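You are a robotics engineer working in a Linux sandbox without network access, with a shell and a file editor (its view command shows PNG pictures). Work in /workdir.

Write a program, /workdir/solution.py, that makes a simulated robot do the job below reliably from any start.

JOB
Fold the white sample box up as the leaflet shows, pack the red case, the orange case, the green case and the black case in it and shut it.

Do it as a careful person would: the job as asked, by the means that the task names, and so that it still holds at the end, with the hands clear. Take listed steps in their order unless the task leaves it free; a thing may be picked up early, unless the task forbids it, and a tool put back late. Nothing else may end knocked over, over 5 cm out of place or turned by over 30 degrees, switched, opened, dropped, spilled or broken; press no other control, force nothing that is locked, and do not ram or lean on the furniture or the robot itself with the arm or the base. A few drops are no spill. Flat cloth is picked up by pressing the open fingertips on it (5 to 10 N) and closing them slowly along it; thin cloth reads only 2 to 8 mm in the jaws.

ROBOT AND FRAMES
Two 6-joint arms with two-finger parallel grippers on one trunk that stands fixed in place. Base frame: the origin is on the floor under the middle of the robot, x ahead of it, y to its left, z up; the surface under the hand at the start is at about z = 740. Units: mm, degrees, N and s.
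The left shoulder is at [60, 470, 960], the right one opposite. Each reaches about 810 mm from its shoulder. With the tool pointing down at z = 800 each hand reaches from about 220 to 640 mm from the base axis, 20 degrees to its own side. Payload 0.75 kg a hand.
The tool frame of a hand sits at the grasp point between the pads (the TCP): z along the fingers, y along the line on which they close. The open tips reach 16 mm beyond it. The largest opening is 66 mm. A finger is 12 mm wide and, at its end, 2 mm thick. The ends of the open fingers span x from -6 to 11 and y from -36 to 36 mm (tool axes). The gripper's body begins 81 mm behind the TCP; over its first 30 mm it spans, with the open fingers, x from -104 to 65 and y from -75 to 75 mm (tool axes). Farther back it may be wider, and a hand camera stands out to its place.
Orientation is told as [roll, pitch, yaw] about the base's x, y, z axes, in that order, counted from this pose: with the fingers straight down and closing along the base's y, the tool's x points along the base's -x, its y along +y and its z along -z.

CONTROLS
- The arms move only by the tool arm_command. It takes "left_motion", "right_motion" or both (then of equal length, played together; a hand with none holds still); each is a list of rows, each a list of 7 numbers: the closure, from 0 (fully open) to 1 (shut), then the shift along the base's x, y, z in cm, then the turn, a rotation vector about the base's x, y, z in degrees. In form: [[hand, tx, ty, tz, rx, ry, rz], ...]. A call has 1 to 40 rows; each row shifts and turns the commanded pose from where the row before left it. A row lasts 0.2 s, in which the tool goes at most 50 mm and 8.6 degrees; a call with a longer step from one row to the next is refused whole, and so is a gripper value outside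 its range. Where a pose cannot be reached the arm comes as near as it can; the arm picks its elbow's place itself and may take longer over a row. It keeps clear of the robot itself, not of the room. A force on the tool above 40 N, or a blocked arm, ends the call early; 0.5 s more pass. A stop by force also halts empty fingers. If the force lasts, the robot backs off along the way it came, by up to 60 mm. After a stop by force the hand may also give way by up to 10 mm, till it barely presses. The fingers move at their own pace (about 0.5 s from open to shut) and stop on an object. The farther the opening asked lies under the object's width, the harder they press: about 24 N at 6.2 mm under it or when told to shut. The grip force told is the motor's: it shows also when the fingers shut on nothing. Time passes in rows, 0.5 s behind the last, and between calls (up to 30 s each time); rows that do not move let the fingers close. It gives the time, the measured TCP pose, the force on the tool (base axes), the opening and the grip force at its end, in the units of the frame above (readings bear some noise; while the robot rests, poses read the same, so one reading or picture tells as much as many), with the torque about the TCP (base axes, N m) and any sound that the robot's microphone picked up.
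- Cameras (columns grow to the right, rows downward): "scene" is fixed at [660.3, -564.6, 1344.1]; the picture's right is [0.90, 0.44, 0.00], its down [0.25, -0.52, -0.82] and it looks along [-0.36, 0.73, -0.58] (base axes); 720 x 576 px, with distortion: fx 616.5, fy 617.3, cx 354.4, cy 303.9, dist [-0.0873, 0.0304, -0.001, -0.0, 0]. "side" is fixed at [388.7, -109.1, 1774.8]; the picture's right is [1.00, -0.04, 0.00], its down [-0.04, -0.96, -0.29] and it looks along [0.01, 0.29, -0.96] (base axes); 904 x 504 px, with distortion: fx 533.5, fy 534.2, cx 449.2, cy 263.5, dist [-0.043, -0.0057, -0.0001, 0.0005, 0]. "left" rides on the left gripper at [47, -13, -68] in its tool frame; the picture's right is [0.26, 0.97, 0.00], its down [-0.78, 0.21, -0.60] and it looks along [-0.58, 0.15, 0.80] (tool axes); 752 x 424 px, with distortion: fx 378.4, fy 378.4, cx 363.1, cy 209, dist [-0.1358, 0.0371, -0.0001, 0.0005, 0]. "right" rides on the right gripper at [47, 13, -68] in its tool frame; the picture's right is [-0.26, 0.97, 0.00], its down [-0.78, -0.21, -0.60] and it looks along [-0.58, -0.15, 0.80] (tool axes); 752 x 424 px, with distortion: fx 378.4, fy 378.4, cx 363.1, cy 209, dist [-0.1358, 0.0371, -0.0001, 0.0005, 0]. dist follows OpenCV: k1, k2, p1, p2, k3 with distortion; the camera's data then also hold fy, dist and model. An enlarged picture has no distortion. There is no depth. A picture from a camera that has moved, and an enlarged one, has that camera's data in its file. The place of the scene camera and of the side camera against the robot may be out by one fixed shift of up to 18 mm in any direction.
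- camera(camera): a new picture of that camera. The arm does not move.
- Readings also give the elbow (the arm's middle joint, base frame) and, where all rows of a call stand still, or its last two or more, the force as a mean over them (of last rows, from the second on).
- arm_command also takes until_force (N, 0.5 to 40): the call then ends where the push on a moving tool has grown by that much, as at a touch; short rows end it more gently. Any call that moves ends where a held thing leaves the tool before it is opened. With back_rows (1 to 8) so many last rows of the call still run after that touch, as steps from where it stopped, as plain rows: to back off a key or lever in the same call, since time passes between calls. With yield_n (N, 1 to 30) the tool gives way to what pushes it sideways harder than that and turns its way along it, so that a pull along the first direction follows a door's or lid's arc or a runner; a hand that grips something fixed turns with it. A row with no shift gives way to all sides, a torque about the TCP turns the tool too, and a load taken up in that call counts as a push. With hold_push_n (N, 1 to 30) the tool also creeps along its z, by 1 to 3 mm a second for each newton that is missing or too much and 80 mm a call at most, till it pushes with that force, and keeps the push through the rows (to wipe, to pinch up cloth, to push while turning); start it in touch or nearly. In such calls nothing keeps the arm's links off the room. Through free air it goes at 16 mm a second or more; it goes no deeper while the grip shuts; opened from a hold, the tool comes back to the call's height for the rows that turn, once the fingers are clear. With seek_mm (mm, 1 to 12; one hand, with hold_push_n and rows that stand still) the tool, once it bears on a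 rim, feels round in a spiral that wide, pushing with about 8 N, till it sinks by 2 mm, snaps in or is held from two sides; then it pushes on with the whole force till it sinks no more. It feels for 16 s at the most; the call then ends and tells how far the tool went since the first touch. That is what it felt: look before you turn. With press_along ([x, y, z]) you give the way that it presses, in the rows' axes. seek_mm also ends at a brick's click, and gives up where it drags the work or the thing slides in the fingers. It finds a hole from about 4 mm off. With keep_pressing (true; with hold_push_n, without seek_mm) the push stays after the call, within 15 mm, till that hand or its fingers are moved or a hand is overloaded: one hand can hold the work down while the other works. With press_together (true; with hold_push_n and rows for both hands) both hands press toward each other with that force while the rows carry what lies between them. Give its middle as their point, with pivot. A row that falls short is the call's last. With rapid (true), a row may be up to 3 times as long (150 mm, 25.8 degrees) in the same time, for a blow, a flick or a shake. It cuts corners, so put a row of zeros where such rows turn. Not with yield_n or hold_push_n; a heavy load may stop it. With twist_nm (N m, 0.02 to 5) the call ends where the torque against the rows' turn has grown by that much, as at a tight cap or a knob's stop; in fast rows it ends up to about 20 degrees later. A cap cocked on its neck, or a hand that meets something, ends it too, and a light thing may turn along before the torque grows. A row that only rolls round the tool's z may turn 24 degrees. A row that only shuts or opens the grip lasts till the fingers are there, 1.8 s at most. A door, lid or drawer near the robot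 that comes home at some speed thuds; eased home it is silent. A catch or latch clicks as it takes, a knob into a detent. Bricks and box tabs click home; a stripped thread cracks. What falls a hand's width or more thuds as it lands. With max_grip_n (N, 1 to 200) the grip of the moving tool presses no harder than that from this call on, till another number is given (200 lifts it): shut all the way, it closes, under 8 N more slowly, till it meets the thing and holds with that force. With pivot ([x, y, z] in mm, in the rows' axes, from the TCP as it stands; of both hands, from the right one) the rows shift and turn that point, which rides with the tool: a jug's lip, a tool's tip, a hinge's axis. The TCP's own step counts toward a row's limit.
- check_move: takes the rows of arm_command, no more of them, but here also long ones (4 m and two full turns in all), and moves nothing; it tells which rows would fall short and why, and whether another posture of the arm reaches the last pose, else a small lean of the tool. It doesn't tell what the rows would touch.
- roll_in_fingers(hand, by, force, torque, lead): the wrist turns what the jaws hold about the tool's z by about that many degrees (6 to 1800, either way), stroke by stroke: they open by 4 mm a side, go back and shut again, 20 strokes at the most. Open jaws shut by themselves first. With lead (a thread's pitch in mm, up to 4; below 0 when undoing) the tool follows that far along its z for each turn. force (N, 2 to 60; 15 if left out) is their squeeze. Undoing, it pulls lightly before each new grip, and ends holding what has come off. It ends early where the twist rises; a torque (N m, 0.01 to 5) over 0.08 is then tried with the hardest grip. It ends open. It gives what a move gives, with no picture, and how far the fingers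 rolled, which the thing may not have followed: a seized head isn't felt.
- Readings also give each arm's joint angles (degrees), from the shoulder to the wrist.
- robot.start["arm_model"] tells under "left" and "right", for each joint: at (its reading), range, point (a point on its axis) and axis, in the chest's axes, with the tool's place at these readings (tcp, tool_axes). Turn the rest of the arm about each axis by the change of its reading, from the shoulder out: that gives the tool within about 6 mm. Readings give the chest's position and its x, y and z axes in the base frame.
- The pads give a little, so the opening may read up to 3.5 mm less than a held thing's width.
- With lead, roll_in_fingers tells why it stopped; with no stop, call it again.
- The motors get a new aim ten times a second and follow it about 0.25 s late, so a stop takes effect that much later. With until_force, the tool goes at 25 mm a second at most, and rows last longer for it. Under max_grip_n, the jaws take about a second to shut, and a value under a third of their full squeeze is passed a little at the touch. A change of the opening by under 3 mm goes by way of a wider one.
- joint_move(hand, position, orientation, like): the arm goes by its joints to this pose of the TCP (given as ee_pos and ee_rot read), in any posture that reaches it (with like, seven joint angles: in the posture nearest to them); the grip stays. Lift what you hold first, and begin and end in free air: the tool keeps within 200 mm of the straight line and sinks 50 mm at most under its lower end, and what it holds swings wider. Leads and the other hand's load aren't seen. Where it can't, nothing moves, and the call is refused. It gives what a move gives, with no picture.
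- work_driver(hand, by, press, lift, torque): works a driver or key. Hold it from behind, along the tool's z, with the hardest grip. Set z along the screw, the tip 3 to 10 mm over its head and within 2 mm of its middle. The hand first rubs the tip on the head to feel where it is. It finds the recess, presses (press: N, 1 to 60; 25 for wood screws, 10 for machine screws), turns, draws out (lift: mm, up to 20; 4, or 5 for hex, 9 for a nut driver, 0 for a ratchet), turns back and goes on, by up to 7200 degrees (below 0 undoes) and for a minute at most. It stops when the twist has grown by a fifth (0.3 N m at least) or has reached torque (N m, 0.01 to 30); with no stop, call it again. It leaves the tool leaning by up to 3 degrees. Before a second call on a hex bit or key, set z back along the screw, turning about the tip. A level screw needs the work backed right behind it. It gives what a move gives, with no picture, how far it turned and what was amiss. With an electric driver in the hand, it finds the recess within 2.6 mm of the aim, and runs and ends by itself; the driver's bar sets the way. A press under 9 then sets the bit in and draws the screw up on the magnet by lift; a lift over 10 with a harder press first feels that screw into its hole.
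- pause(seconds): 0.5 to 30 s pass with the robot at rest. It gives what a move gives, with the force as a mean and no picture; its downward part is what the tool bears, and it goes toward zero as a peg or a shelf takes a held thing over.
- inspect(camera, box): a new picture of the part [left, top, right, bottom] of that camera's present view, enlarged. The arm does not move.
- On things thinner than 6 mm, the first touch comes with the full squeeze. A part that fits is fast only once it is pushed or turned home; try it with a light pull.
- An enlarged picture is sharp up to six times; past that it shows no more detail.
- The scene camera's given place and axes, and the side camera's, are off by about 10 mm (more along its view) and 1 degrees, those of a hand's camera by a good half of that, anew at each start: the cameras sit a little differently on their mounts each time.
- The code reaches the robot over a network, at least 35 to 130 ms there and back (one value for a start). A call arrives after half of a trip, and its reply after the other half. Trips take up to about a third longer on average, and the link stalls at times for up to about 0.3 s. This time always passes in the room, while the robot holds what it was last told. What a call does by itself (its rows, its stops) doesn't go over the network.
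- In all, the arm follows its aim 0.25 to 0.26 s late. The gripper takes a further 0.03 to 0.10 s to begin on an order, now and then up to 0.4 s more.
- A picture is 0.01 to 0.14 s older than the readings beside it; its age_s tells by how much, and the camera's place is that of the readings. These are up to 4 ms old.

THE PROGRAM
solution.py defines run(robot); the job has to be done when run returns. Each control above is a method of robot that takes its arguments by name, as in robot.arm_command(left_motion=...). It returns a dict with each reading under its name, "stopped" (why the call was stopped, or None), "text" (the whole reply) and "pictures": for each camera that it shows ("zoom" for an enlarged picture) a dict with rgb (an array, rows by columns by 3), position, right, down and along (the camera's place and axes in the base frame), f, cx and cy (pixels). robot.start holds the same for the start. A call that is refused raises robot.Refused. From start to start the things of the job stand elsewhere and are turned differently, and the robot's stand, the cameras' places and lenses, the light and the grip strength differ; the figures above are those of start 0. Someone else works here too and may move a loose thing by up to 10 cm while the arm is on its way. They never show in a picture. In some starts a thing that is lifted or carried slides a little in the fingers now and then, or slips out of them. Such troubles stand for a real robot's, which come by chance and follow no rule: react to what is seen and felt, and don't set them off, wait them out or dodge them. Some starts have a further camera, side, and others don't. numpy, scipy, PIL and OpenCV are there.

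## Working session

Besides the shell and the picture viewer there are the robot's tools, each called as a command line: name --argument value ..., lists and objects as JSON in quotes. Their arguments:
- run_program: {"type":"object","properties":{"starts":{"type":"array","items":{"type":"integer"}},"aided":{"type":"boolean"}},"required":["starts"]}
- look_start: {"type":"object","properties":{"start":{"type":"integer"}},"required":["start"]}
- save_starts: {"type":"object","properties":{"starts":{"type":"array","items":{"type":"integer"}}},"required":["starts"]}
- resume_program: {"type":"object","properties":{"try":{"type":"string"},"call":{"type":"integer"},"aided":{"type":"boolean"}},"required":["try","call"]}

Start 0 reads:
clock: 0.0
left_ee_pos: [404.8, 310.0, 974.1]
left_ee_rot: [0.4, 0.6, -0.1]
left_contact_force: [-0.6, 0.0, 0.4]
left_torque: [-0.01, 0.02, 0.0]
left_gripper_width: 66.1
left_gripper_force: 0.0
left_joint angles: [25.0, 6.4, 0.0, 98.6, -0.1, 75.7, 24.9]
left_elbow: [145.3, 431.0, 1251.2]
right_ee_pos: [289.4, -21.0, 1046.0]
right_ee_rot: [-0.6, 0.3, 0.2]
right_contact_force: [0.5, -0.2, 0.6]
right_torque: [0.0, -0.02, 0.01]
right_gripper_width: 66.0
right_gripper_force: 0.1
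right_joint angles: [62.9, 33.3, 0.0, 43.6, 0.0, 103.8, 62.7]
right_elbow: [154.8, -278.0, 1179.1]
chest position: [0.0, 0.1, 960.1]
chest axes: [[1.0, 0.0, 0.0], [0.0, 1.0, 0.0], [0.0, 0.0, 1.0]]
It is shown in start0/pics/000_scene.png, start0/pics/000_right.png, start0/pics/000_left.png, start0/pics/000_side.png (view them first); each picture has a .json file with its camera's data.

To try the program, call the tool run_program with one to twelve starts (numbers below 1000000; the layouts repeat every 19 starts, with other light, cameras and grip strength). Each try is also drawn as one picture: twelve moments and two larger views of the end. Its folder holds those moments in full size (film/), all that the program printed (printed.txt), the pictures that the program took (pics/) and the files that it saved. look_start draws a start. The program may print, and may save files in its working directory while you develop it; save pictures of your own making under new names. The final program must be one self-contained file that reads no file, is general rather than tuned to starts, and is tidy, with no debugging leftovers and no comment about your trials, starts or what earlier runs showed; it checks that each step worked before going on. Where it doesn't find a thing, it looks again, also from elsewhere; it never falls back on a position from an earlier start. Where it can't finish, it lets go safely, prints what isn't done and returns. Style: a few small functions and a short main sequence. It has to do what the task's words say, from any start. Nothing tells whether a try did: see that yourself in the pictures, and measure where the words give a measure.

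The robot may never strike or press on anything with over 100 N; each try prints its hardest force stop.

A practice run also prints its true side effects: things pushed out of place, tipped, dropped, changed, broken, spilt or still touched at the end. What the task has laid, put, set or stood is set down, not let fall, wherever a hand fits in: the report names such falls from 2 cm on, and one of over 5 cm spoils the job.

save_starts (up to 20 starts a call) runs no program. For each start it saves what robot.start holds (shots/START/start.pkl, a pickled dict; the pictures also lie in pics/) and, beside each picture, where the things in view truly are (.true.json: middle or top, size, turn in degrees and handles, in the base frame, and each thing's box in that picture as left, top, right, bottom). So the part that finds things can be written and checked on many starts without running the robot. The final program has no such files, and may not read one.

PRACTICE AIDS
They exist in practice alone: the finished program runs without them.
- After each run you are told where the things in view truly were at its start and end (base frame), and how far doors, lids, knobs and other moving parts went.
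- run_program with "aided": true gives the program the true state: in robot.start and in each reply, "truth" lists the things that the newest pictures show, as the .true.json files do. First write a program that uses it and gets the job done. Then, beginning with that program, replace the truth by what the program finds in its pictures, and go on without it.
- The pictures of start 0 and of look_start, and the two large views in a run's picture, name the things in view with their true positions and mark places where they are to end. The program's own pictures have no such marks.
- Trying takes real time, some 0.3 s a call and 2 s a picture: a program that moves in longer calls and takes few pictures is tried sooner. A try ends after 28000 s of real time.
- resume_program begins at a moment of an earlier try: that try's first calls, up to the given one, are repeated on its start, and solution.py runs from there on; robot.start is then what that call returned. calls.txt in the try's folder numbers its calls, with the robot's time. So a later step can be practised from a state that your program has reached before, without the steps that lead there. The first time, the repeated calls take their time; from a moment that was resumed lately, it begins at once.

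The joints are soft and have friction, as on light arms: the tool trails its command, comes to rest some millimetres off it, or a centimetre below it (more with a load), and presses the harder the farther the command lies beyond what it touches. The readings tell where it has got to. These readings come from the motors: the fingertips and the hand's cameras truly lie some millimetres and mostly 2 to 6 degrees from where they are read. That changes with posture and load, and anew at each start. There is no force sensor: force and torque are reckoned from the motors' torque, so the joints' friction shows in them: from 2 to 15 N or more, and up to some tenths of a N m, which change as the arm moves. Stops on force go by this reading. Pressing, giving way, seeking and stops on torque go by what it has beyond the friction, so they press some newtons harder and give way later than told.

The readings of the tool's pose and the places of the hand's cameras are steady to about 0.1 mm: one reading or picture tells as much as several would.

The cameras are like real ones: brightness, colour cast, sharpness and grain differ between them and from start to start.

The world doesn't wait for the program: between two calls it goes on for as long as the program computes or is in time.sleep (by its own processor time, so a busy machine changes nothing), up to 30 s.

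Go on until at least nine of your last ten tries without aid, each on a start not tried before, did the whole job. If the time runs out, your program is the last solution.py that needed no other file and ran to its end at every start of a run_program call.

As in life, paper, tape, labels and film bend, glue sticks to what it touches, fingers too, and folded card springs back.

```bash
cd /workdir; ls -laR . | head -60; nproc; free -g; python3 -c "import cv2, scipy, numpy; print(cv2.__version__, scipy.__version__, numpy.__version__)"
```

```text
.:
total 16
drwxr-xr-x  4 agent agent 4096 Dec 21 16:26 .
drwxr-xr-x 22 root  root  4096 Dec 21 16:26 ..
drwxr-xr-x  2 agent agent 4096 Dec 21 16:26 pics
drwxr-xr-x  3 agent agent 4096 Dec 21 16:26 start0

./pics:
total 8
drwxr-xr-x 2 agent agent 4096 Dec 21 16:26 .
drwxr-xr-x 4 agent agent 4096 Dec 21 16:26 ..

./start0:
total 12
drwxr-xr-x 3 agent agent 4096 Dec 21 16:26 .
drwxr-xr-x 4 agent agent 4096 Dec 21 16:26 ..
drwxr-xr-x 2 agent agent 4096 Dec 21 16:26 pics

./start0/pics:
total 1828
drwxr-xr-x 2 agent agent   4096 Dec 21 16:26 .
drwxr-xr-x 3 agent agent   4096 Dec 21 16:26 ..
-rw-r--r-- 1 agent agent    274 Jan  1  1970 000_left.json
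-rw-r--r-- 1 agent agent 372854 Jan  1  1970 000_left.png
-rw-r--r-- 1 agent agent    275 Jan  1  1970 000_right.json
-rw-r--r-- 1 agent agent 360905 Jan  1  1970 000_right.png
-rw-r--r-- 1 agent agent    272 Jan  1  1970 000_scene.json
-rw-r--r-- 1 agent agent 526794 Jan  1  1970 000_scene.png
-rw-r--r-- 1 agent agent    276 Jan  1  1970 000_side.json
-rw-r--r-- 1 agent agent 575043 Jan  1  1970 000_side.png
2
               total        used        free      shared  buff/cache   available
Mem:               3           0           3           0           0           3
Swap:              0           0           0
4.12.0 1.16.1 2.3.5
```

View /workdir/start0/pics/000_scene.png

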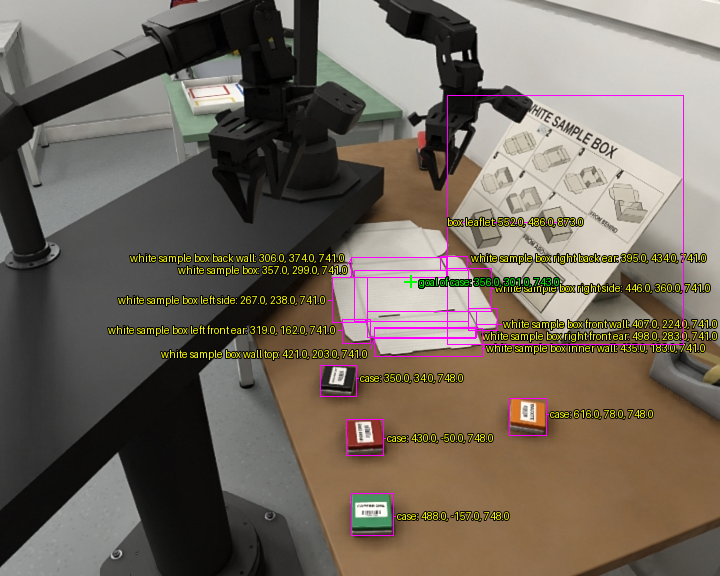

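View /workdir/start0/pics/000_side.png

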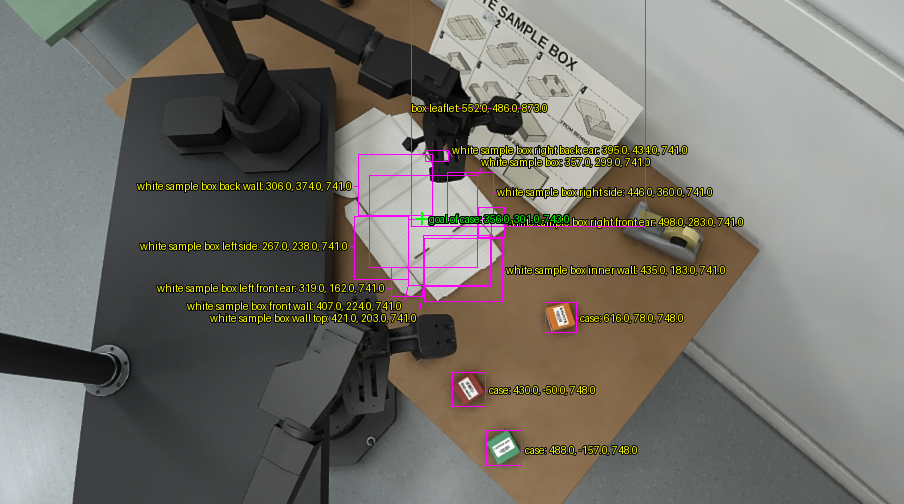

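View /workdir/start0/pics/000_left.png

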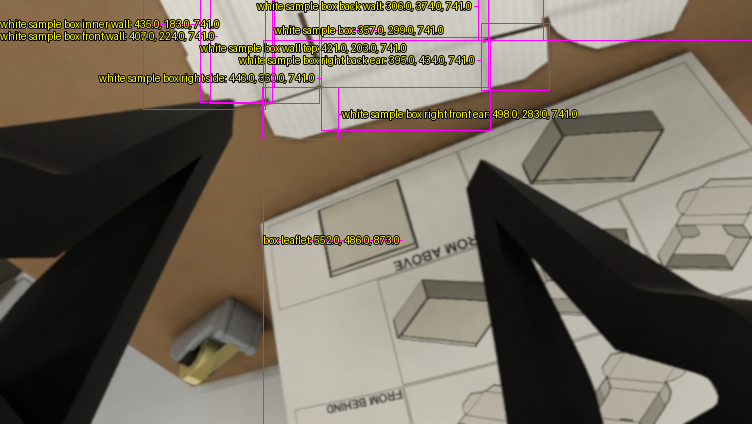

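View /workdir/start0/pics/000_right.png

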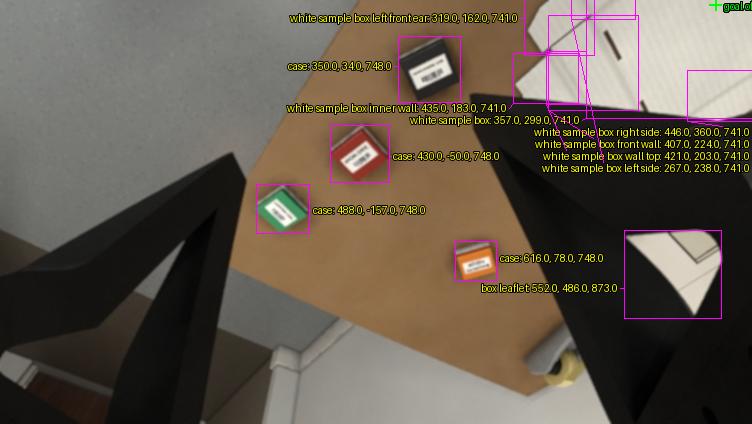

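save_starts --starts '[0,1,2,3,4,5,6,7,8,9,10,11,12,13,14,15,16,17,18]'

```text
shots/0: start.pkl, pics/000_scene.true.json, pics/000_right.true.json, pics/000_left.true.json, pics/000_side.true.json
shots/1: start.pkl, pics/000_scene.true.json, pics/000_right.true.json, pics/000_left.true.json, pics/000_side.true.json
shots/2: start.pkl, pics/000_scene.true.json, pics/000_right.true.json, pics/000_left.true.json, pics/000_side.true.json
shots/3: start.pkl, pics/000_scene.true.json, pics/000_right.true.json, pics/000_left.true.json, pics/000_side.true.json
shots/4: start.pkl, pics/000_scene.true.json, pics/000_right.true.json, pics/000_left.true.json, pics/000_side.true.json
shots/5: start.pkl, pics/000_scene.true.json, pics/000_right.true.json, pics/000_left.true.json, pics/000_side.true.json
shots/6: start.pkl, pics/000_scene.true.json, pics/000_right.true.json, pics/000_left.true.json, pics/000_side.true.json
shots/7: start.pkl, pics/000_scene.true.json, pics/000_right.true.json, pics/000_left.true.json, pics/000_side.true.json
shots/8: start.pkl, pics/000_scene.true.json, pics/000_right.true.json, pics/000_left.true.json, pics/000_side.true.json
shots/9: start.pkl, pics/000_scene.true.json, pics/000_right.true.json, pics/000_left.true.json, pics/000_side.true.json
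shots/10: start.pkl, pics/000_scene.true.json, pics/000_right.true.json, pics/000_left.true.json, pics/000_side.true.json
shots/11: start.pkl, pics/000_scene.true.json, pics/000_right.true.json, pics/000_left.true.json, pics/000_side.true.json
shots/12: start.pkl, pics/000_scene.true.json, pics/000_right.true.json, pics/000_left.true.json, pics/000_side.true.json
shots/13: start.pkl, pics/000_scene.true.json, pics/000_right.true.json, pics/000_left.true.json, pics/000_side.true.json
shots/14: start.pkl, pics/000_scene.true.json, pics/000_right.true.json, pics/000_left.true.json, pics/000_side.true.json
shots/15: start.pkl, pics/000_scene.true.json, pics/000_right.true.json, pics/000_left.true.json, pics/000_side.true.json
shots/16: start.pkl, pics/000_scene.true.json, pics/000_right.true.json, pics/000_left.true.json, pics/000_side.true.json
shots/17: start.pkl, pics/000_scene.true.json, pics/000_right.true.json, pics/000_left.true.json, pics/000_side.true.json
shots/18: start.pkl, pics/000_scene.true.json, pics/000_right.true.json, pics/000_left.true.json, pics/000_side.true.json
```

```bash
cd /workdir; cat start0/pics/*.json; echo; ls -R shots | head -40
```

```text
{"position": [358.3, 296.2, 1042.2], "right": [-0.2557, 0.9667, 0.0098], "down": [0.783, 0.2011, 0.5886], "along": [0.5671, 0.1583, -0.8084], "f": 378.4, "cx": 363.1, "cy": 209.0, "fy": 378.4, "dist": [-0.1358, 0.0371, -0.0001, 0.0005, 0], "model": "radial", "age_s": 0.128}{"position": [242.0, -7.5, 1113.1], "right": [0.2525, 0.9675, -0.0118], "down": [0.7807, -0.1965, 0.5933], "along": [0.5717, -0.159, -0.8049], "f": 378.4, "cx": 363.1, "cy": 209.0, "fy": 378.4, "dist": [-0.1358, 0.0371, -0.0001, 0.0005, 0], "model": "radial", "age_s": 0.126}{"position": [660.3, -564.6, 1344.1], "right": [0.8978, 0.4403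, 0.0], "down": [0.2546, -0.5192, -0.8159], "along": [-0.3592, 0.7325, -0.5782], "f": 616.5, "cx": 354.4, "cy": 303.9, "fy": 617.3, "dist": [-0.0873, 0.0304, -0.001, -0.0, 0], "model": "radial", "age_s": 0.124}{"position": [388.7, -109.1, 1774.8], "right": [0.9991, -0.0427, 0.0], "down": [-0.0409, -0.9574, -0.2858], "along": [0.0122, 0.2855, -0.9583], "f": 533.5, "cx": 449.2, "cy": 263.5, "fy": 534.2, "dist": [-0.043, -0.0057, -0.0001, 0.0005, 0], "model": "radial", "age_s": 0.124}
shots:
0
1
10
11
12
13
14
15
16
17
18
2
3
4
5
6
7
8
9

shots/0:
pics
start.pkl

shots/0/pics:
000_left.json
000_left.png
000_left.true.json
000_right.json
000_right.png
000_right.true.json
000_scene.json
000_scene.png
000_scene.true.json
000_side.json
000_side.png
000_side.true.json

shots/1:
```

```bash
cd /workdir; cat shots/0/pics/000_scene.true.json; echo; python3 -c "
import pickle
s=pickle.load(open('shots/0/start.pkl','rb'))
for k,v in s.items():
    if k=='pictures':
        for c,p in v.items(): print(c,{a:(b if a!='rgb' else b.shape) for a,b in p.items()})
    else: print(k,':',v)
"
```

```text
{"time_s": 0.0, "things": [{"name": "white sample box", "centre": [357.0, 299.0, 741.0], "size": [173.0, 138.0, 3.0], "yaw": 34.0, "tilt": 0, "foot_top_z": [740.0, 743.0], "box": [354, 270, 468, 321]}, {"name": "case", "centre": [430.0, -50.0, 748.0], "size": [46.0, 46.0, 17.0], "yaw": 120.0, "tilt": 0, "foot_top_z": [740.0, 757.0], "box": [346, 419, 383, 455]}, {"name": "white sample box inside", "top": [356.0, 301.0, 743.0], "size": [146.0, 101.0], "yaw": 34.0}, {"name": "case", "centre": [616.0, 78.0, 748.0], "size": [46.0, 46.0, 17.0], "yaw": -78.0, "tilt": 0, "foot_top_z": [740.0, 757.0], "box": [509, 398, 546, 435]}, {"name": "case", "centre": [488.0, -157.0, 748.0], "size": [46.0, 46.0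, 17.0], "yaw": 27.0, "tilt": 0, "foot_top_z": [740.0, 757.0], "box": [351, 493, 393, 535]}, {"name": "case", "centre": [350.0, 34.0, 748.0], "size": [46.0, 46.0, 17.0], "yaw": 108.0, "tilt": 0, "foot_top_z": [740.0, 757.0], "box": [320, 365, 356, 396]}, {"name": "white sample box right side", "centre": [446.0, 360.0, 741.0], "moves": "turns", "axis": [0.56, -0.83, 0.0], "pivot": [428.0, 348.0, 741.0], "now": 0.0, "shut_open": [90.0, 0.0], "box": [447, 268, 491, 311]}, {"name": "white sample box front wall", "centre": [407.0, 224.0, 741.0], "moves": "turns", "axis": [-0.83, -0.56, 0.0], "pivot": [395.0, 242.0, 741.0], "now": -0.0, "shut_open": [90.0, 0.0], "box": [367, 311, 476, 337]}, {"name": "white sample box right front ear", "centre": [498.0, 283.0, 741.0], "handles": [[506.0, 263.0, 741.0]], "moves": "turns", "axis": [-0.83, -0.56, 0.0], "pivot": [483.0, 306.0, 741.0], "now": -0.0, "shut_open": [90.0, 0.0], "box": [468, 308, 497, 330]}, {"name": "white sample box wall top", "centre": [421.0, 203.0, 741.0], "moves": "turns", "axis": [-0.83, -0.56, 0.0], "pivot": [419.0, 206.0, 741.0], "now": -0.0, "shut_open": [90.0, 0.0], "box": [374, 327, 475, 338]}, {"name": "white sample box back wall", "centre": [306.0, 374.0, 741.0], "moves": "turns", "axis": [0.83, 0.56, 0.0], "pivot": [318.0, 356.0, 741.0], "now": -0.0, "shut_open": [90.0, 0.0], "box": [351, 257, 446, 277]}, {"name": "white sample box right back ear", "centre": [395.0, 434.0, 741.0], "handles": [[382.0, 447.0, 741.0]], "moves": "turns", "axis": [0.83, 0.56, 0.0], "pivot": [410.0, 415.0, 741.0], "now": 0.0, "shut_open": [90.0, 0.0], "box": [440, 256, 467, 270]}, {"name": "white sample box inner wall", "centre": [435.0, 183.0, 741.0], "handles": [[442.0, 172.0, 741.0]], "moves": "turns", "axis": [-0.83, -0.56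, 0.0], "pivot": [423.0, 201.0, 741.0], "now": 0.0, "shut_open": [90.0, 0.0], "box": [374, 328, 482, 356]}, {"name": "box leaflet", "centre": [552.0, 486.0, 873.0], "size": [420.0, 193.0, 265.0], "yaw": -47.0, "tilt": 0, "foot_top_z": [740.0, 1005.0], "box": [447, 95, 683, 344]}, {"name": "white sample box left side", "centre": [267.0, 238.0, 741.0], "moves": "turns", "axis": [-0.56, 0.83, 0.0], "pivot": [285.0, 251.0, 741.0], "now": 0.0, "shut_open": [90.0, 0.0], "box": [332, 277, 367, 322]}, {"name": "white sample box left front ear", "centre": [319.0, 162.0, 741.0], "handles": [[338.0, 149.0, 741.0]], "moves": "turns", "axis": [-0.83, -0.56, 0.0], "pivot": [303.0, 184.0, 741.0], "now": -0.0, "shut_open": [90.0, 0.0], "box": [342, 319, 370, 343]}]}
stopped : None
text : clock: 0.0
left_ee_pos: [404.8, 310.0, 974.1]
left_ee_rot: [0.4, 0.6, -0.1]
left_contact_force: [-0.6, 0.0, 0.4]
left_torque: [-0.01, 0.02, 0.0]
left_gripper_width: 66.1
left_gripper_force: 0.0
left_joint angles: [25.0, 6.4, 0.0, 98.6, -0.1, 75.7, 24.9]
left_elbow: [145.3, 431.0, 1251.2]
right_ee_pos: [289.4, -21.0, 1046.0]
right_ee_rot: [-0.6, 0.3, 0.2]
right_contact_force: [0.5, -0.2, 0.6]
right_torque: [0.0, -0.02, 0.01]
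right_gripper_width: 66.0
right_gripper_force: 0.1
right_joint angles: [62.9, 33.3, 0.0, 43.6, 0.0, 103.8, 62.7]
right_elbow: [154.8, -278.0, 1179.1]
chest position: [0.0, 0.1, 960.1]
chest axes: [[1.0, 0.0, 0.0], [0.0, 1.0, 0.0], [0.0, 0.0, 1.0]]
clock : 0.0
left_ee_pos : [404.8, 310.0, 974.1]
left_ee_rot : [0.4, 0.6, -0.1]
left_contact_force : [-0.6, 0.0, 0.4]
left_torque : [-0.01, 0.02, 0.0]
left_gripper_width : 66.1
left_gripper_force : 0.0
left_joint angles : [25.0, 6.4, 0.0, 98.6, -0.1, 75.7, 24.9]
left_elbow : [145.3, 431.0, 1251.2]
right_ee_pos : [289.4, -21.0, 1046.0]
right_ee_rot : [-0.6, 0.3, 0.2]
right_contact_force : [0.5, -0.2, 0.6]
right_torque : [0.0, -0.02, 0.01]
right_gripper_width : 66.0
right_gripper_force : 0.1
right_joint angles : [62.9, 33.3, 0.0, 43.6, 0.0, 103.8, 62.7]
right_elbow : [154.8, -278.0, 1179.1]
chest position : [0.0, 0.1, 960.1]
chest axes : [[1.0, 0.0, 0.0], [0.0, 1.0, 0.0], [0.0, 0.0, 1.0]]
scene {'position': array([ 660.3, -564.6, 1344.1]), 'right': array([0.8978, 0.4403, 0.    ]), 'down': array([ 0.2546, -0.5192, -0.8159]), 'along': array([-0.3592,  0.7325, -0.5782]), 'f': 616.5, 'cx': 354.4, 'cy': 303.9, 'fy': 617.3, 'dist': array([-0.0873,  0.0304, -0.001 , -0.    ,  0.    ]), 'model': 'radial', 'age_s': 0.124, 'rgb': (576, 720, 3)}
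right {'position': array([ 242. ,   -7.5, 1113.1]), 'right': array([ 0.2525,  0.9675, -0.0118]), 'down': array([ 0.7807, -0.1965,  0.5933]), 'along': array([ 0.5717, -0.159 , -0.8049]), 'f': 378.4, 'cx': 363.1, 'cy': 209.0, 'fy': 378.4, 'dist': array([-1.358e-01,  3.710e-02, -1.000e-04,  5.000e-04,  0.000e+00]), 'model': 'radial', 'age_s': 0.126, 'rgb': (424, 752, 3)}
left {'position': array([ 358.3,  296.2, 1042.2]), 'right': array([-0.2557,  0.9667,  0.0098]), 'down': array([0.783 , 0.2011, 0.5886]), 'along': array([ 0.5671,  0.1583, -0.8084]), 'f': 378.4, 'cx': 363.1, 'cy': 209.0, 'fy': 378.4, 'dist': array([-1.358e-01,  3.710e-02, -1.000e-04,  5.000e-04,  0.000e+00]), 'model': 'radial', 'age_s': 0.128, 'rgb': (424, 752, 3)}
side {'position': array([ 388.7, -109.1, 1774.8]), 'right': array([ 0.9991, -0.0427,  0.    ]), 'down': array([-0.0409, -0.9574, -0.2858]), 'along': array([ 0.0122,  0.2855, -0.9583]), 'f': 533.5, 'cx': 449.2, 'cy': 263.5, 'fy': 534.2, 'dist': array([-0.043 , -0.0057, -0.0001,  0.0005,  0.    ]), 'model': 'radial', 'age_s': 0.124, 'rgb': (504, 904, 3)}
arm_model : {'left': {'at': [24.95, 6.44, 0.0, 98.55, -0.06, 75.75, 24.85], 'range': [[-175.0, 175.0], [-104.0, 70.0], [0.0, 0.0], [2.0, 178.0], [-175.0, 175.0], [-105.0, 126.0], [-175.0, 175.0]], 'point': [[60.0, 470.0, -48.0], [60.0, 470.0, 0.0], [60.0, 470.0, 0.0], [144.1, 430.8, 291.4], [319.3, 349.3, 239.7], [406.9, 308.6, 213.8], [405.7, 309.3, 109.1]], 'axis': [[0.0, 0.0, -1.0], [0.4219, 0.9066, 0.0], [0.0, 0.0, 0.0], [0.4219, 0.9066, 0.0], [-0.8758, 0.4075, 0.2587], [0.4222, 0.9065, 0.001], [0.0113, -0.0064, 0.9999]], 'slides': [False, False, False, False, False, False, False], 'tcp': [404.7, 309.9, 14.1], 'tool_axes': [[-0.9999, 0.0012, 0.0105], [0.0013, 1.0, 0.0064], [-0.0105, 0.0064, -0.9999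]]}, 'right': {'at': [62.94, 33.32, 0.0, 43.62, 0.04, 103.79, 62.74], 'range': [[-175.0, 175.0], [-104.0, 70.0], [0.0, 0.0], [2.0, 178.0], [-175.0, 175.0], [-105.0, 126.0], [-175.0, 175.0]], 'point': [[60.0, -470.0, -48.1], [60.0, -470.0, 0.0], [60.0, -470.0, 0.0], [157.6, -278.9, 218.0], [246.2, -105.4, 263.2], [290.6, -18.7, 285.8], [289.9, -19.8, 181.0]], 'axis': [[0.0, 0.0, 1.0], [-0.8905, 0.4549, 0.0], [0.0, 0.0, 0.0], [-0.8905, 0.4549, 0.0], [0.4432, 0.8675, 0.226], [-0.8906, 0.4548, 0.0008], [-0.0065, -0.011, -0.9999]], 'slides': [False, False, False, False, False, False, False], 'tcp': [289.3, -20.9, 86.0], 'tool_axes': [[-1.0, -0.0028, 0.0057], [-0.0028, 0.9999, -0.011], [-0.0057, -0.011, -0.9999]]}}
```

```bash
cd /workdir; mkdir -p v; python3 -c "
from PIL import Image, ImageDraw
ims=[Image.open(f'shots/{i}/pics/000_scene.png').convert('RGB') for i in range(19)]
print([im.size for im in ims])
for k in range(0,19,6):
    W=Image.new('RGB',(1920,1024))
    for j,im in enumerate(ims[k:k+6]):
        im=im.copy(); im.thumbnail((640,512)); ImageDraw.Draw(im).text((5,5),str(k+j),fill=(255,0,0)); W.paste(im,((j%3)*640,(j//3)*512))
    W.save(f'v/scenes{k//6}.png')
"
```

```text
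[(720, 576), (720, 576), (720, 576), (720, 576), (720, 576), (720, 576), (720, 576), (720, 576), (720, 576), (720, 576), (720, 576), (720, 576), (720, 576), (720, 576), (720, 576), (720, 576), (720, 576), (720, 576), (720, 576)]
```

View /workdir/v/scenes0.png

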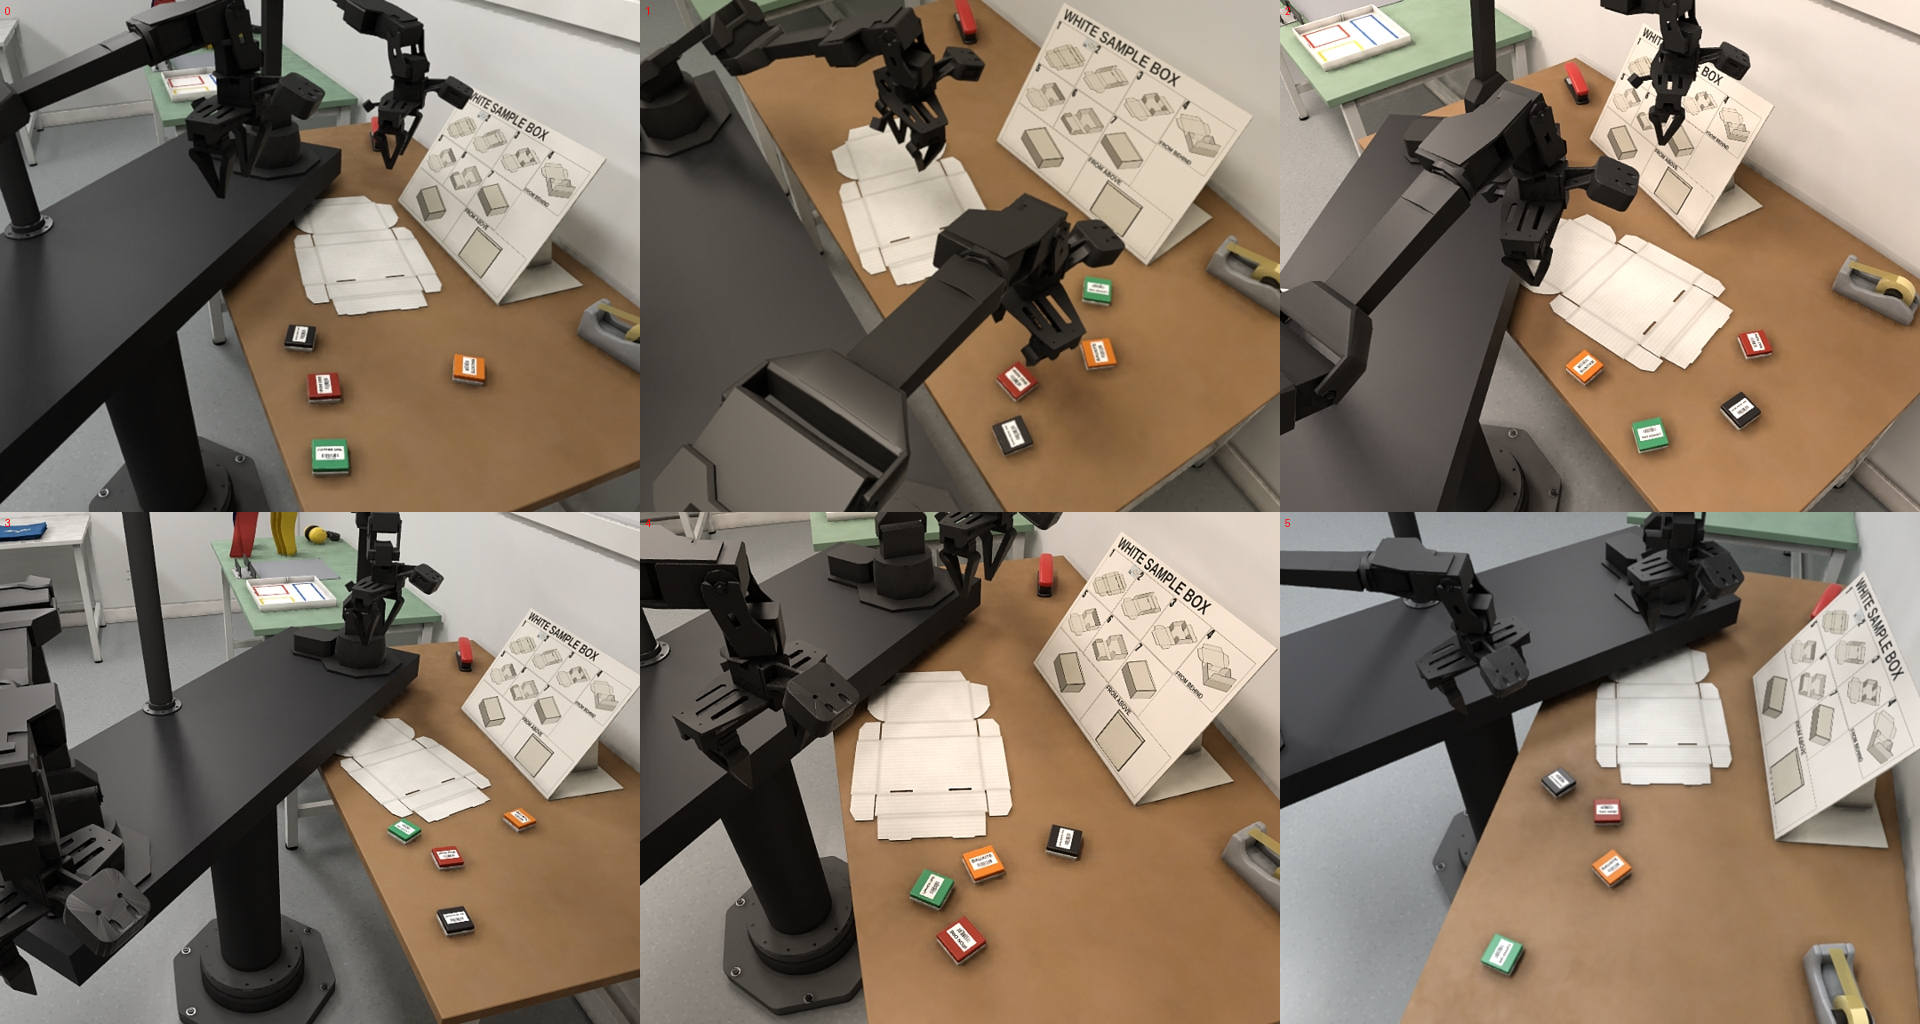

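View /workdir/v/scenes1.png

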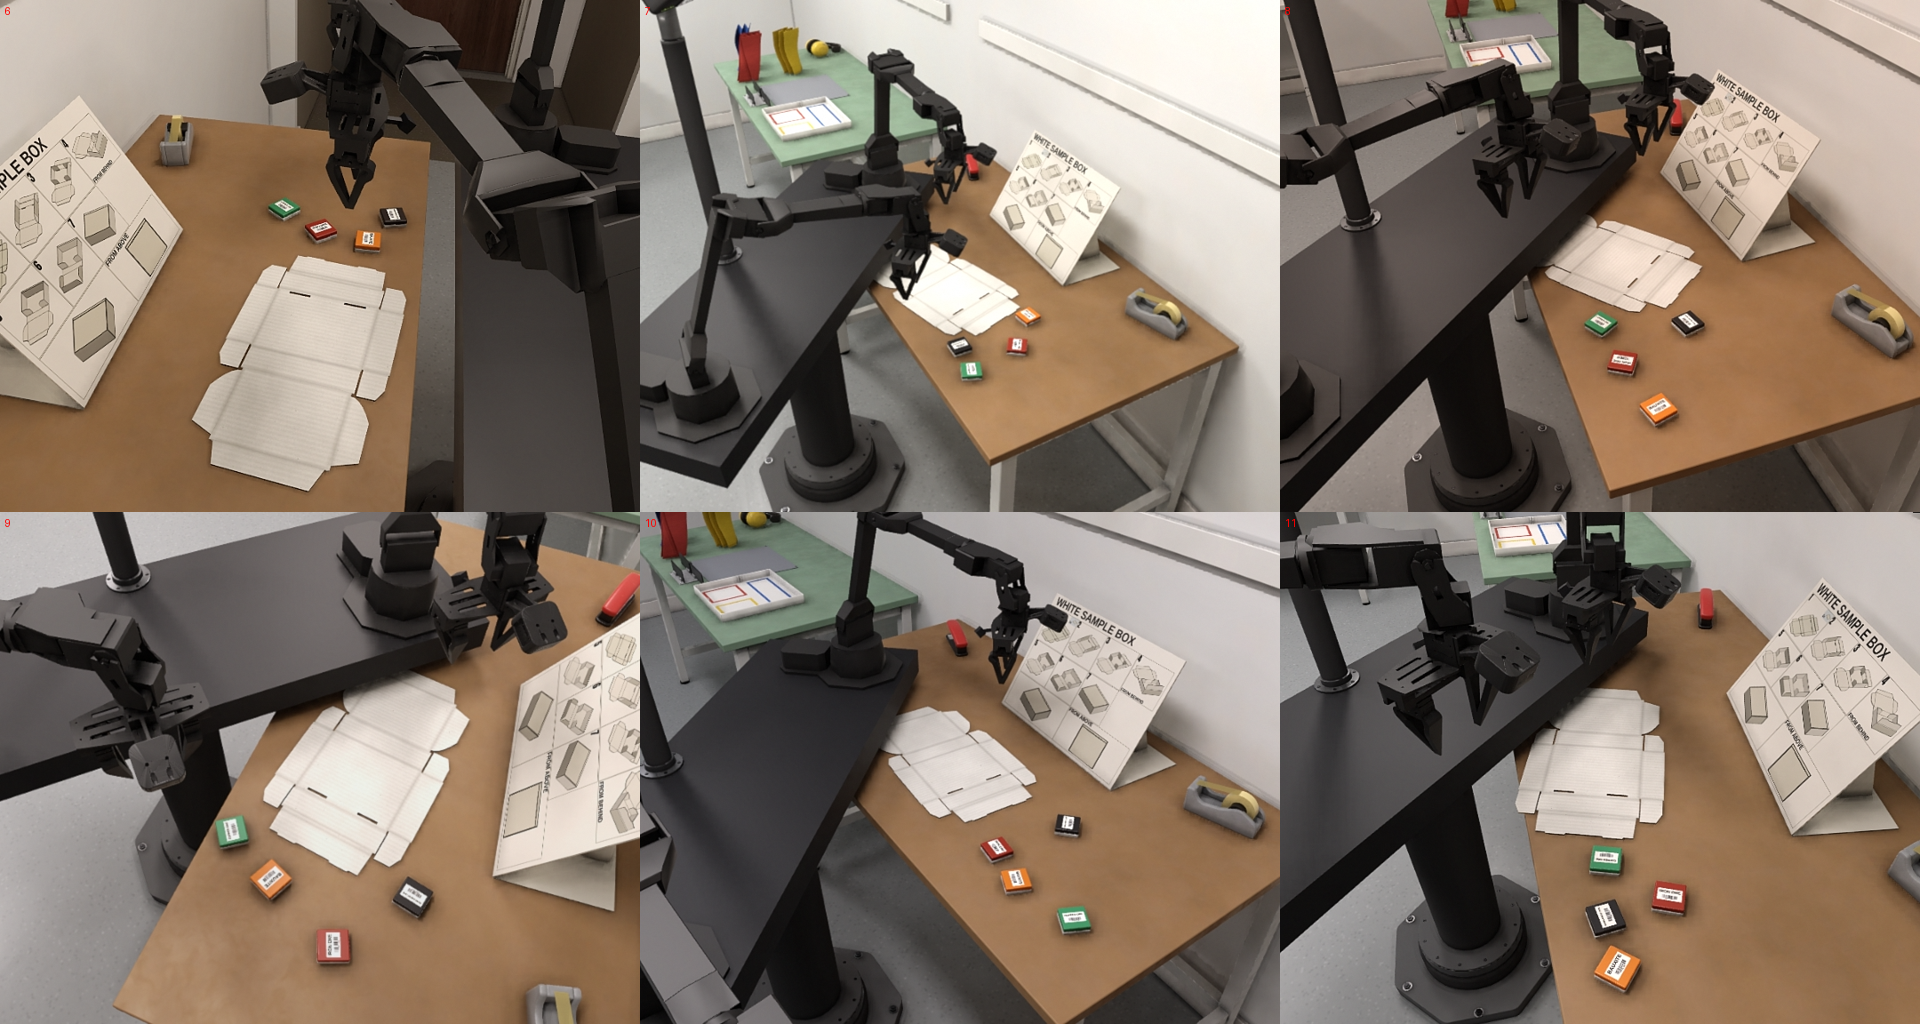

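View /workdir/v/scenes2.png

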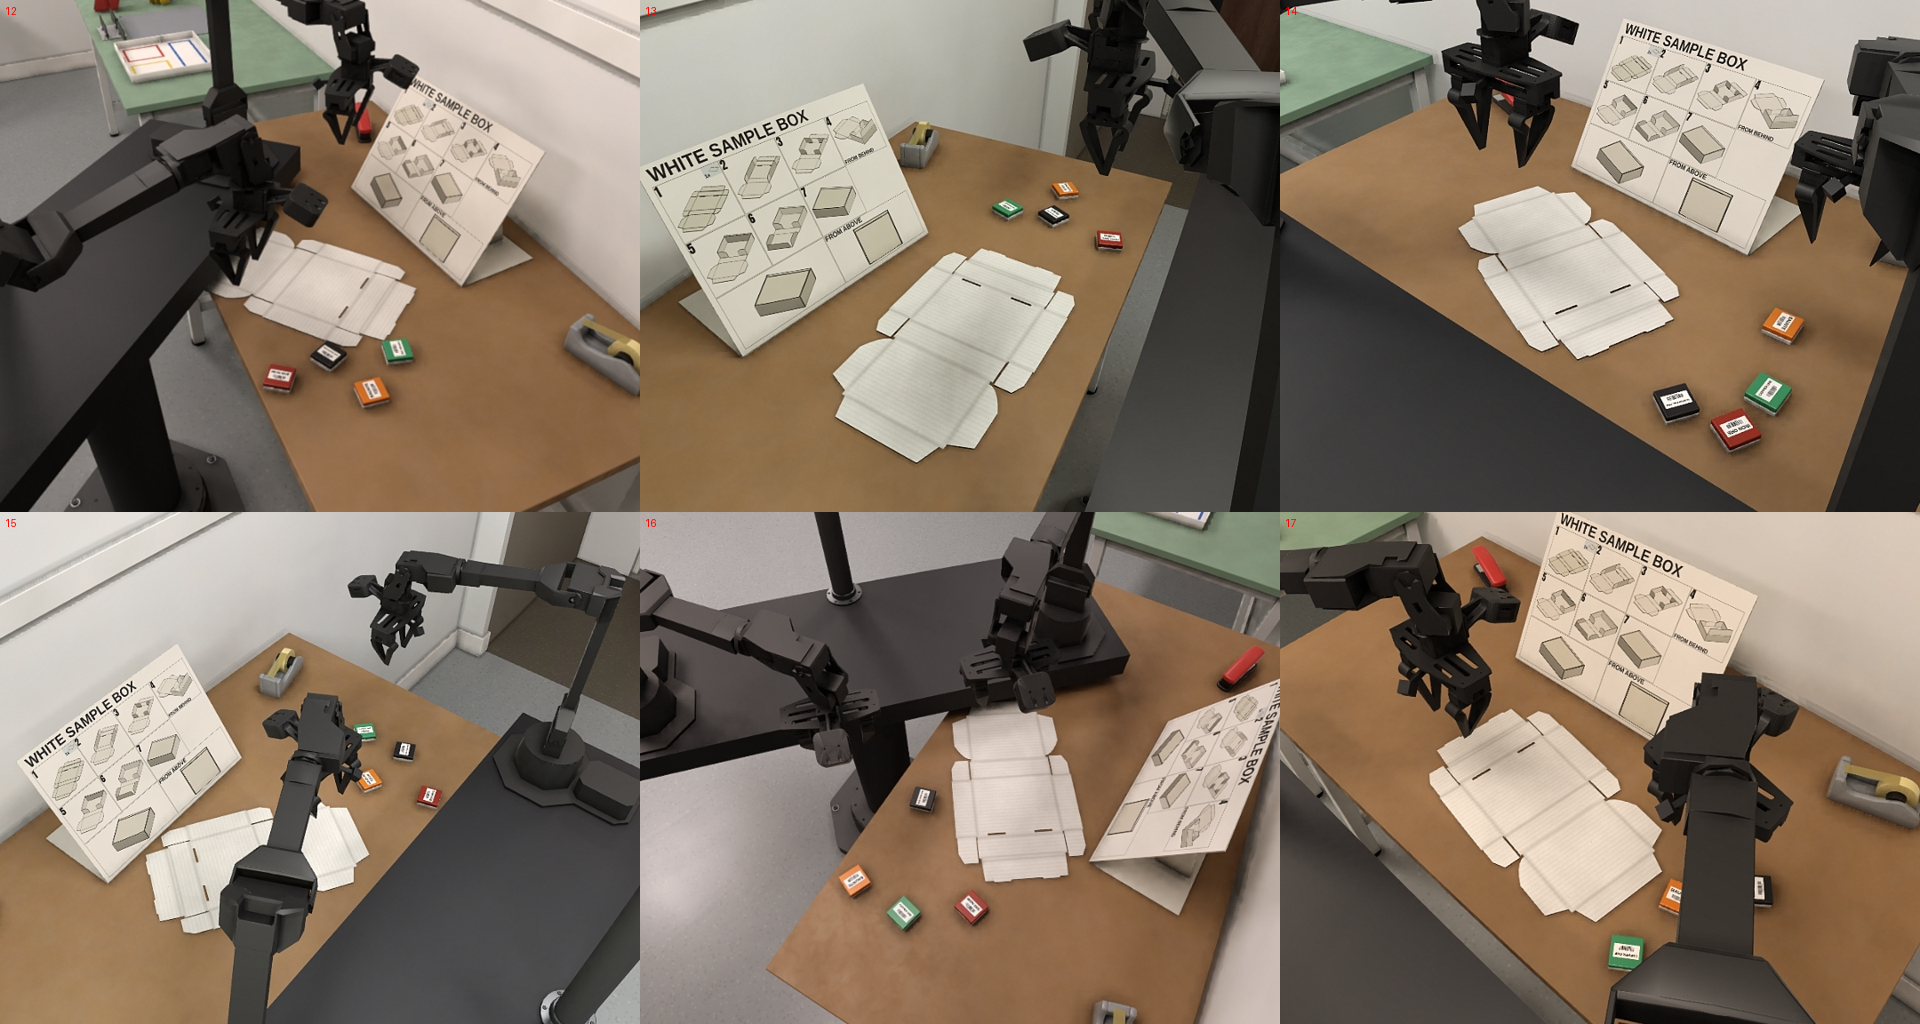

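```bash
cd /workdir; python3 -c "
import json,glob,pickle,numpy as np
for i in range(19):
    s=pickle.load(open(f'shots/{i}/start.pkl','rb'))
    T={}
    cases=set()
    for f in glob.glob(f'shots/{i}/pics/*.true.json'):
        for t in json.load(open(f))['things']:
            if t['name']=='case': cases.add((tuple(t['centre']),tuple(t['size']),t['yaw']))
            else: T[t['name']]=t
    b=T['white sample box']; ins=T.get('white sample box inside',{})
    l=T.get('box leaflet',{})
    print(i,'side' in s['pictures'],'box',b['centre'],b['size'],b['yaw'],b['foot_top_z'],'in',ins.get('size'),'leaf',l.get('centre'),l.get('yaw'),l.get('size'))
    print('    ',[(c[0][:2],c[2]) for c in cases],[c[1] for c in cases][0], 'L',s['left_ee_pos'],'R',s['right_ee_pos'],'cam',s['pictures']['scene']['position'])
    print('    ',[n.replace('white sample box ','') for n in T if not n.startswith('white')])
"
```

```text
0 True box [357.0, 299.0, 741.0] [173.0, 138.0, 3.0] 34.0 [740.0, 743.0] in [146.0, 101.0] leaf [552.0, 486.0, 873.0] -47.0 [420.0, 193.0, 265.0]
     [((616.0, 78.0), -78.0), ((430.0, -50.0), 120.0), ((488.0, -157.0), 27.0), ((350.0, 34.0), 108.0)] (46.0, 46.0, 17.0) L [404.8, 310.0, 974.1] R [289.4, -21.0, 1046.0] cam [ 660.3 -564.6 1344.1]
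     ['box leaflet']
1 True box [389.0, 82.0, 741.0] [173.0, 138.0, 3.0] -12.0 [740.0, 743.0] in [146.0, 101.0] leaf None None None
     [((350.0, -318.0), -83.0), ((295.0, -386.0), 80.0), ((564.0, -251.0), 138.0), ((487.0, -347.0), 65.0)] (46.0, 46.0, 17.0) L [354.1, -5.8, 983.4] R [308.2, -349.1, 975.5] cam [  71.3 -601.8 1577.6]
     []
2 True box [395.0, 187.0, 741.0] [173.0, 138.0, 3.0] 58.0 [740.0, 743.0] in [146.0, 101.0] leaf [441.0, 577.0, 873.0] -51.0 [420.0, 193.0, 265.0]
     [((579.0, -37.0), 42.0), ((440.0, -96.0), -160.0), ((609.0, 96.0), -73.0), ((322.0, 13.0), -127.0)] (46.0, 46.0, 17.0) L [420.5, 294.7, 1046.6] R [287.2, -44.3, 1070.0] cam [ 406.4 -497.7 1559.9]
     ['box leaflet']
3 True box [343.0, 183.0, 741.0] [173.0, 138.0, 3.0] 60.0 [740.0, 743.0] in [146.0, 101.0] leaf None None None
     [((595.0, 125.0), -33.0), ((413.0, -26.0), 163.0), ((511.0, -56.0), 40.0), ((576.0, -194.0), 42.0)] (46.0, 46.0, 17.0) L [265.1, 117.5, 1066.8] R [345.4, -695.7, 1037.4] cam [ 707.1 -885.5 1467. ]
     []
4 True box [361.0, 115.0, 741.0] [173.0, 138.0, 3.0] 35.0 [740.0, 743.0] in [146.0, 101.0] leaf None None None
     [((580.0, -141.0), 160.0), ((625.0, 75.0), 104.0), ((544.0, -23.0), 53.0), ((506.0, -97.0), 97.0)] (46.0, 46.0, 17.0) L [384.7, 223.4, 1034.5] R [376.4, -182.0, 1001.7] cam [ 748.9 -433.7 1404.1]
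     []
5 True box [326.0, 283.0, 741.0] [173.0, 138.0, 3.0] 58.0 [740.0, 743.0] in [146.0, 101.0] leaf None None None
     [((601.0, -193.0), -54.0), ((562.0, 18.0), 98.0), ((363.0, 31.0), -172.0), ((464.0, 71.0), -120.0)] (46.0, 46.0, 17.0) L [376.2, 240.0, 1027.4] R [348.6, -61.0, 982.2] cam [ 922.3 -234.2 1500.9]
     []
6 True box [390.0, 14.0, 741.0] [173.0, 138.0, 3.0] -5.0 [740.0, 743.0] in [146.0, 101.0] leaf None None None
     [((427.0, -227.0), -140.0), ((335.0, -212.0), 93.0), ((295.0, -300.0), 108.0), ((512.0, -283.0), 143.0)] (46.0, 46.0, 17.0) L [351.9, 43.8, 1031.0] R [410.8, -353.7, 1054.7] cam [ 290.   648.7 1421.3]
     []
7 True box [393.0, 132.0, 741.0] [173.0, 138.0, 3.0] 61.0 [740.0, 743.0] in [146.0, 101.0] leaf None None None
     [((469.0, -74.0), 43.0), ((600.0, -35.0), -82.0), ((602.0, 83.0), -38.0), ((519.0, -146.0), 112.0)] (46.0, 46.0, 17.0) L [366.5, 200.7, 1006.3] R [388.5, -153.8, 975.9] cam [  805.  -1169.4  1786.5]
     []
8 True box [315.0, 221.0, 741.0] [173.0, 138.0, 3.0] 84.0 [740.0, 743.0] in [146.0, 101.0] leaf None None None
     [((456.0, -56.0), -167.0), ((557.0, -127.0), 60.0), ((374.0, 17.0), -14.0), ((523.0, 92.0), -31.0)] (46.0, 46.0, 17.0) L [374.8, 241.8, 1035.9] R [278.4, -79.5, 1062.6] cam [ 829.1 -782.9 1594.6]
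     []
9 True box [348.0, 253.0, 741.0] [173.0, 138.0, 3.0] 37.0 [740.0, 743.0] in [146.0, 101.0] leaf [498.0, 576.0, 873.0] -41.0 [420.0, 193.0, 265.0]
     [((596.0, 92.0), 157.0), ((365.0, 17.0), 172.0), ((575.0, 233.0), -148.0), ((465.0, 46.0), -69.0)] (46.0, 46.0, 17.0) L [364.5, 396.2, 1009.8] R [350.4, -48.9, 971.9] cam [ 791.1  -35.5 1551.6]
     ['box leaflet']
10 True box [362.0, 224.0, 741.0] [173.0, 138.0, 3.0] 41.0 [740.0, 743.0] in [146.0, 101.0] leaf [622.0, 428.0, 873.0] -49.0 [420.0, 193.0, 265.0]
     [((606.0, 70.0), 88.0), ((525.0, -98.0), -70.0), ((630.0, -169.0), 17.0), ((480.0, -24.0), -53.0)] (46.0, 46.0, 17.0) L [449.9, 271.7, 970.4] R [440.0, -737.1, 928.9] cam [ 601.  -906.5 1576.8]
     ['box leaflet']
11 True box [317.0, 136.0, 741.0] [173.0, 138.0, 3.0] 26.0 [740.0, 743.0] in [146.0, 101.0] leaf None None None
     [((557.0, -186.0), 93.0), ((564.0, -50.0), 21.0), ((503.0, -129.0), 141.0), ((450.0, -39.0), -154.0)] (46.0, 46.0, 17.0) L [327.7, 134.6, 1000.8] R [317.3, -157.8, 1026.8] cam [ 721.5 -510.2 1414.7]
     []
12 True box [378.0, 245.0, 741.0] [173.0, 138.0, 3.0] 84.0 [740.0, 743.0] in [146.0, 101.0] leaf [527.0, 552.0, 873.0] -40.0 [420.0, 193.0, 265.0]
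     [((559.0, 123.0), -60.0), ((545.0, 17.0), 128.0), ((392.0, -9.0), 8.0), ((450.0, 69.0), -19.0)] (46.0, 46.0, 17.0) L [388.7, 321.9, 1055.0] R [353.9, -18.4, 994.4] cam [ 718.7 -672.1 1594. ]
     ['box leaflet']
13 True box [433.0, 68.0, 741.0] [173.0, 138.0, 3.0] -3.0 [740.0, 743.0] in [146.0, 101.0] leaf None None None
     [((297.0, -229.0), 19.0), ((434.0, -370.0), 130.0), ((422.0, -259.0), -27.0), ((514.0, -237.0), 159.0)] (46.0, 46.0, 17.0) L [286.6, 46.7, 1054.6] R [403.4, -377.2, 1070.4] cam [ 173.3  648.5 1345. ]
     []
14 True box [424.0, 57.0, 741.0] [173.0, 138.0, 3.0] -22.0 [740.0, 743.0] in [146.0, 101.0] leaf None None None
     [((312.0, -294.0), 151.0), ((517.0, -259.0), -178.0), ((302.0, -213.0), 146.0), ((389.0, -299.0), -1.0)] (46.0, 46.0, 17.0) L [287.6, 38.0, 1040.0] R [433.7, -329.2, 986.2] cam [-177.6 -460.6 1402. ]
     []
15 True box [459.0, 81.0, 741.0] [173.0, 138.0, 3.0] 148.0 [740.0, 743.0] in [146.0, 101.0] leaf None None None
     [((469.0, -395.0), -134.0), ((373.0, -274.0), -25.0), ((240.0, -319.0), 108.0), ((359.0, -401.0), 115.0)] (46.0, 46.0, 17.0) L [289.5, 3.6, 1010.6] R [414.5, -399.0, 1018.4] cam [-131.   539.5 1843.9]
     []
16 True box [431.0, 242.0, 741.0] [173.0, 138.0, 3.0] 79.0 [740.0, 743.0] in [146.0, 101.0] leaf None None None
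     [((591.0, -34.0), 31.0), ((506.0, -109.0), -69.0), ((370.0, 59.0), 150.0), ((614.0, 90.0), 28.0)] (46.0, 46.0, 17.0) L [360.9, 211.4, 1012.8] R [347.5, -65.7, 968.8] cam [ 854.1  -16.1 1643.9]
     []
17 True box [448.0, 89.0, 741.0] [173.0, 138.0, 3.0] 171.0 [740.0, 743.0] in [146.0, 101.0] leaf None None None
     [((534.0, -321.0), 36.0), ((331.0, -237.0), 124.0), ((447.0, -242.0), -74.0), ((587.0, -205.0), 12.0)] (46.0, 46.0, 17.0) L [346.1, 72.7, 1010.2] R [414.8, -269.4, 1003.4] cam [  71.6 -400.6 1569.1]
     []
18 True box [404.0, 214.0, 741.0] [173.0, 138.0, 3.0] 31.0 [740.0, 743.0] in [146.0, 101.0] leaf None None None
     [((657.0, -128.0), 2.0), ((542.0, -77.0), 33.0), ((413.0, -58.0), -4.0), ((617.0, 96.0), -80.0)] (46.0, 46.0, 17.0) L [376.2, 182.5, 1000.2] R [338.1, -104.8, 1037.6] cam [ 605.9 -676.9 1343.2]
     []
```

```bash
cd /workdir; cat > solution.py <<'E'
def run(robot):
    for b in [(370,20,620,290),(375,40,500,140),(480,60,610,180),(370,90,490,190),(200,200,460,410)]:
        r=robot.inspect(camera='scene',box=list(b))
        print(r['text'], {k:(v if k!='rgb' else v.shape) for k,v in r['pictures']['zoom'].items()})
    print([m for m in dir(robot) if not m.startswith('_')])
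    for t in robot.start.get('truth',[]): print(t)
E
```

```text
(no output)
```

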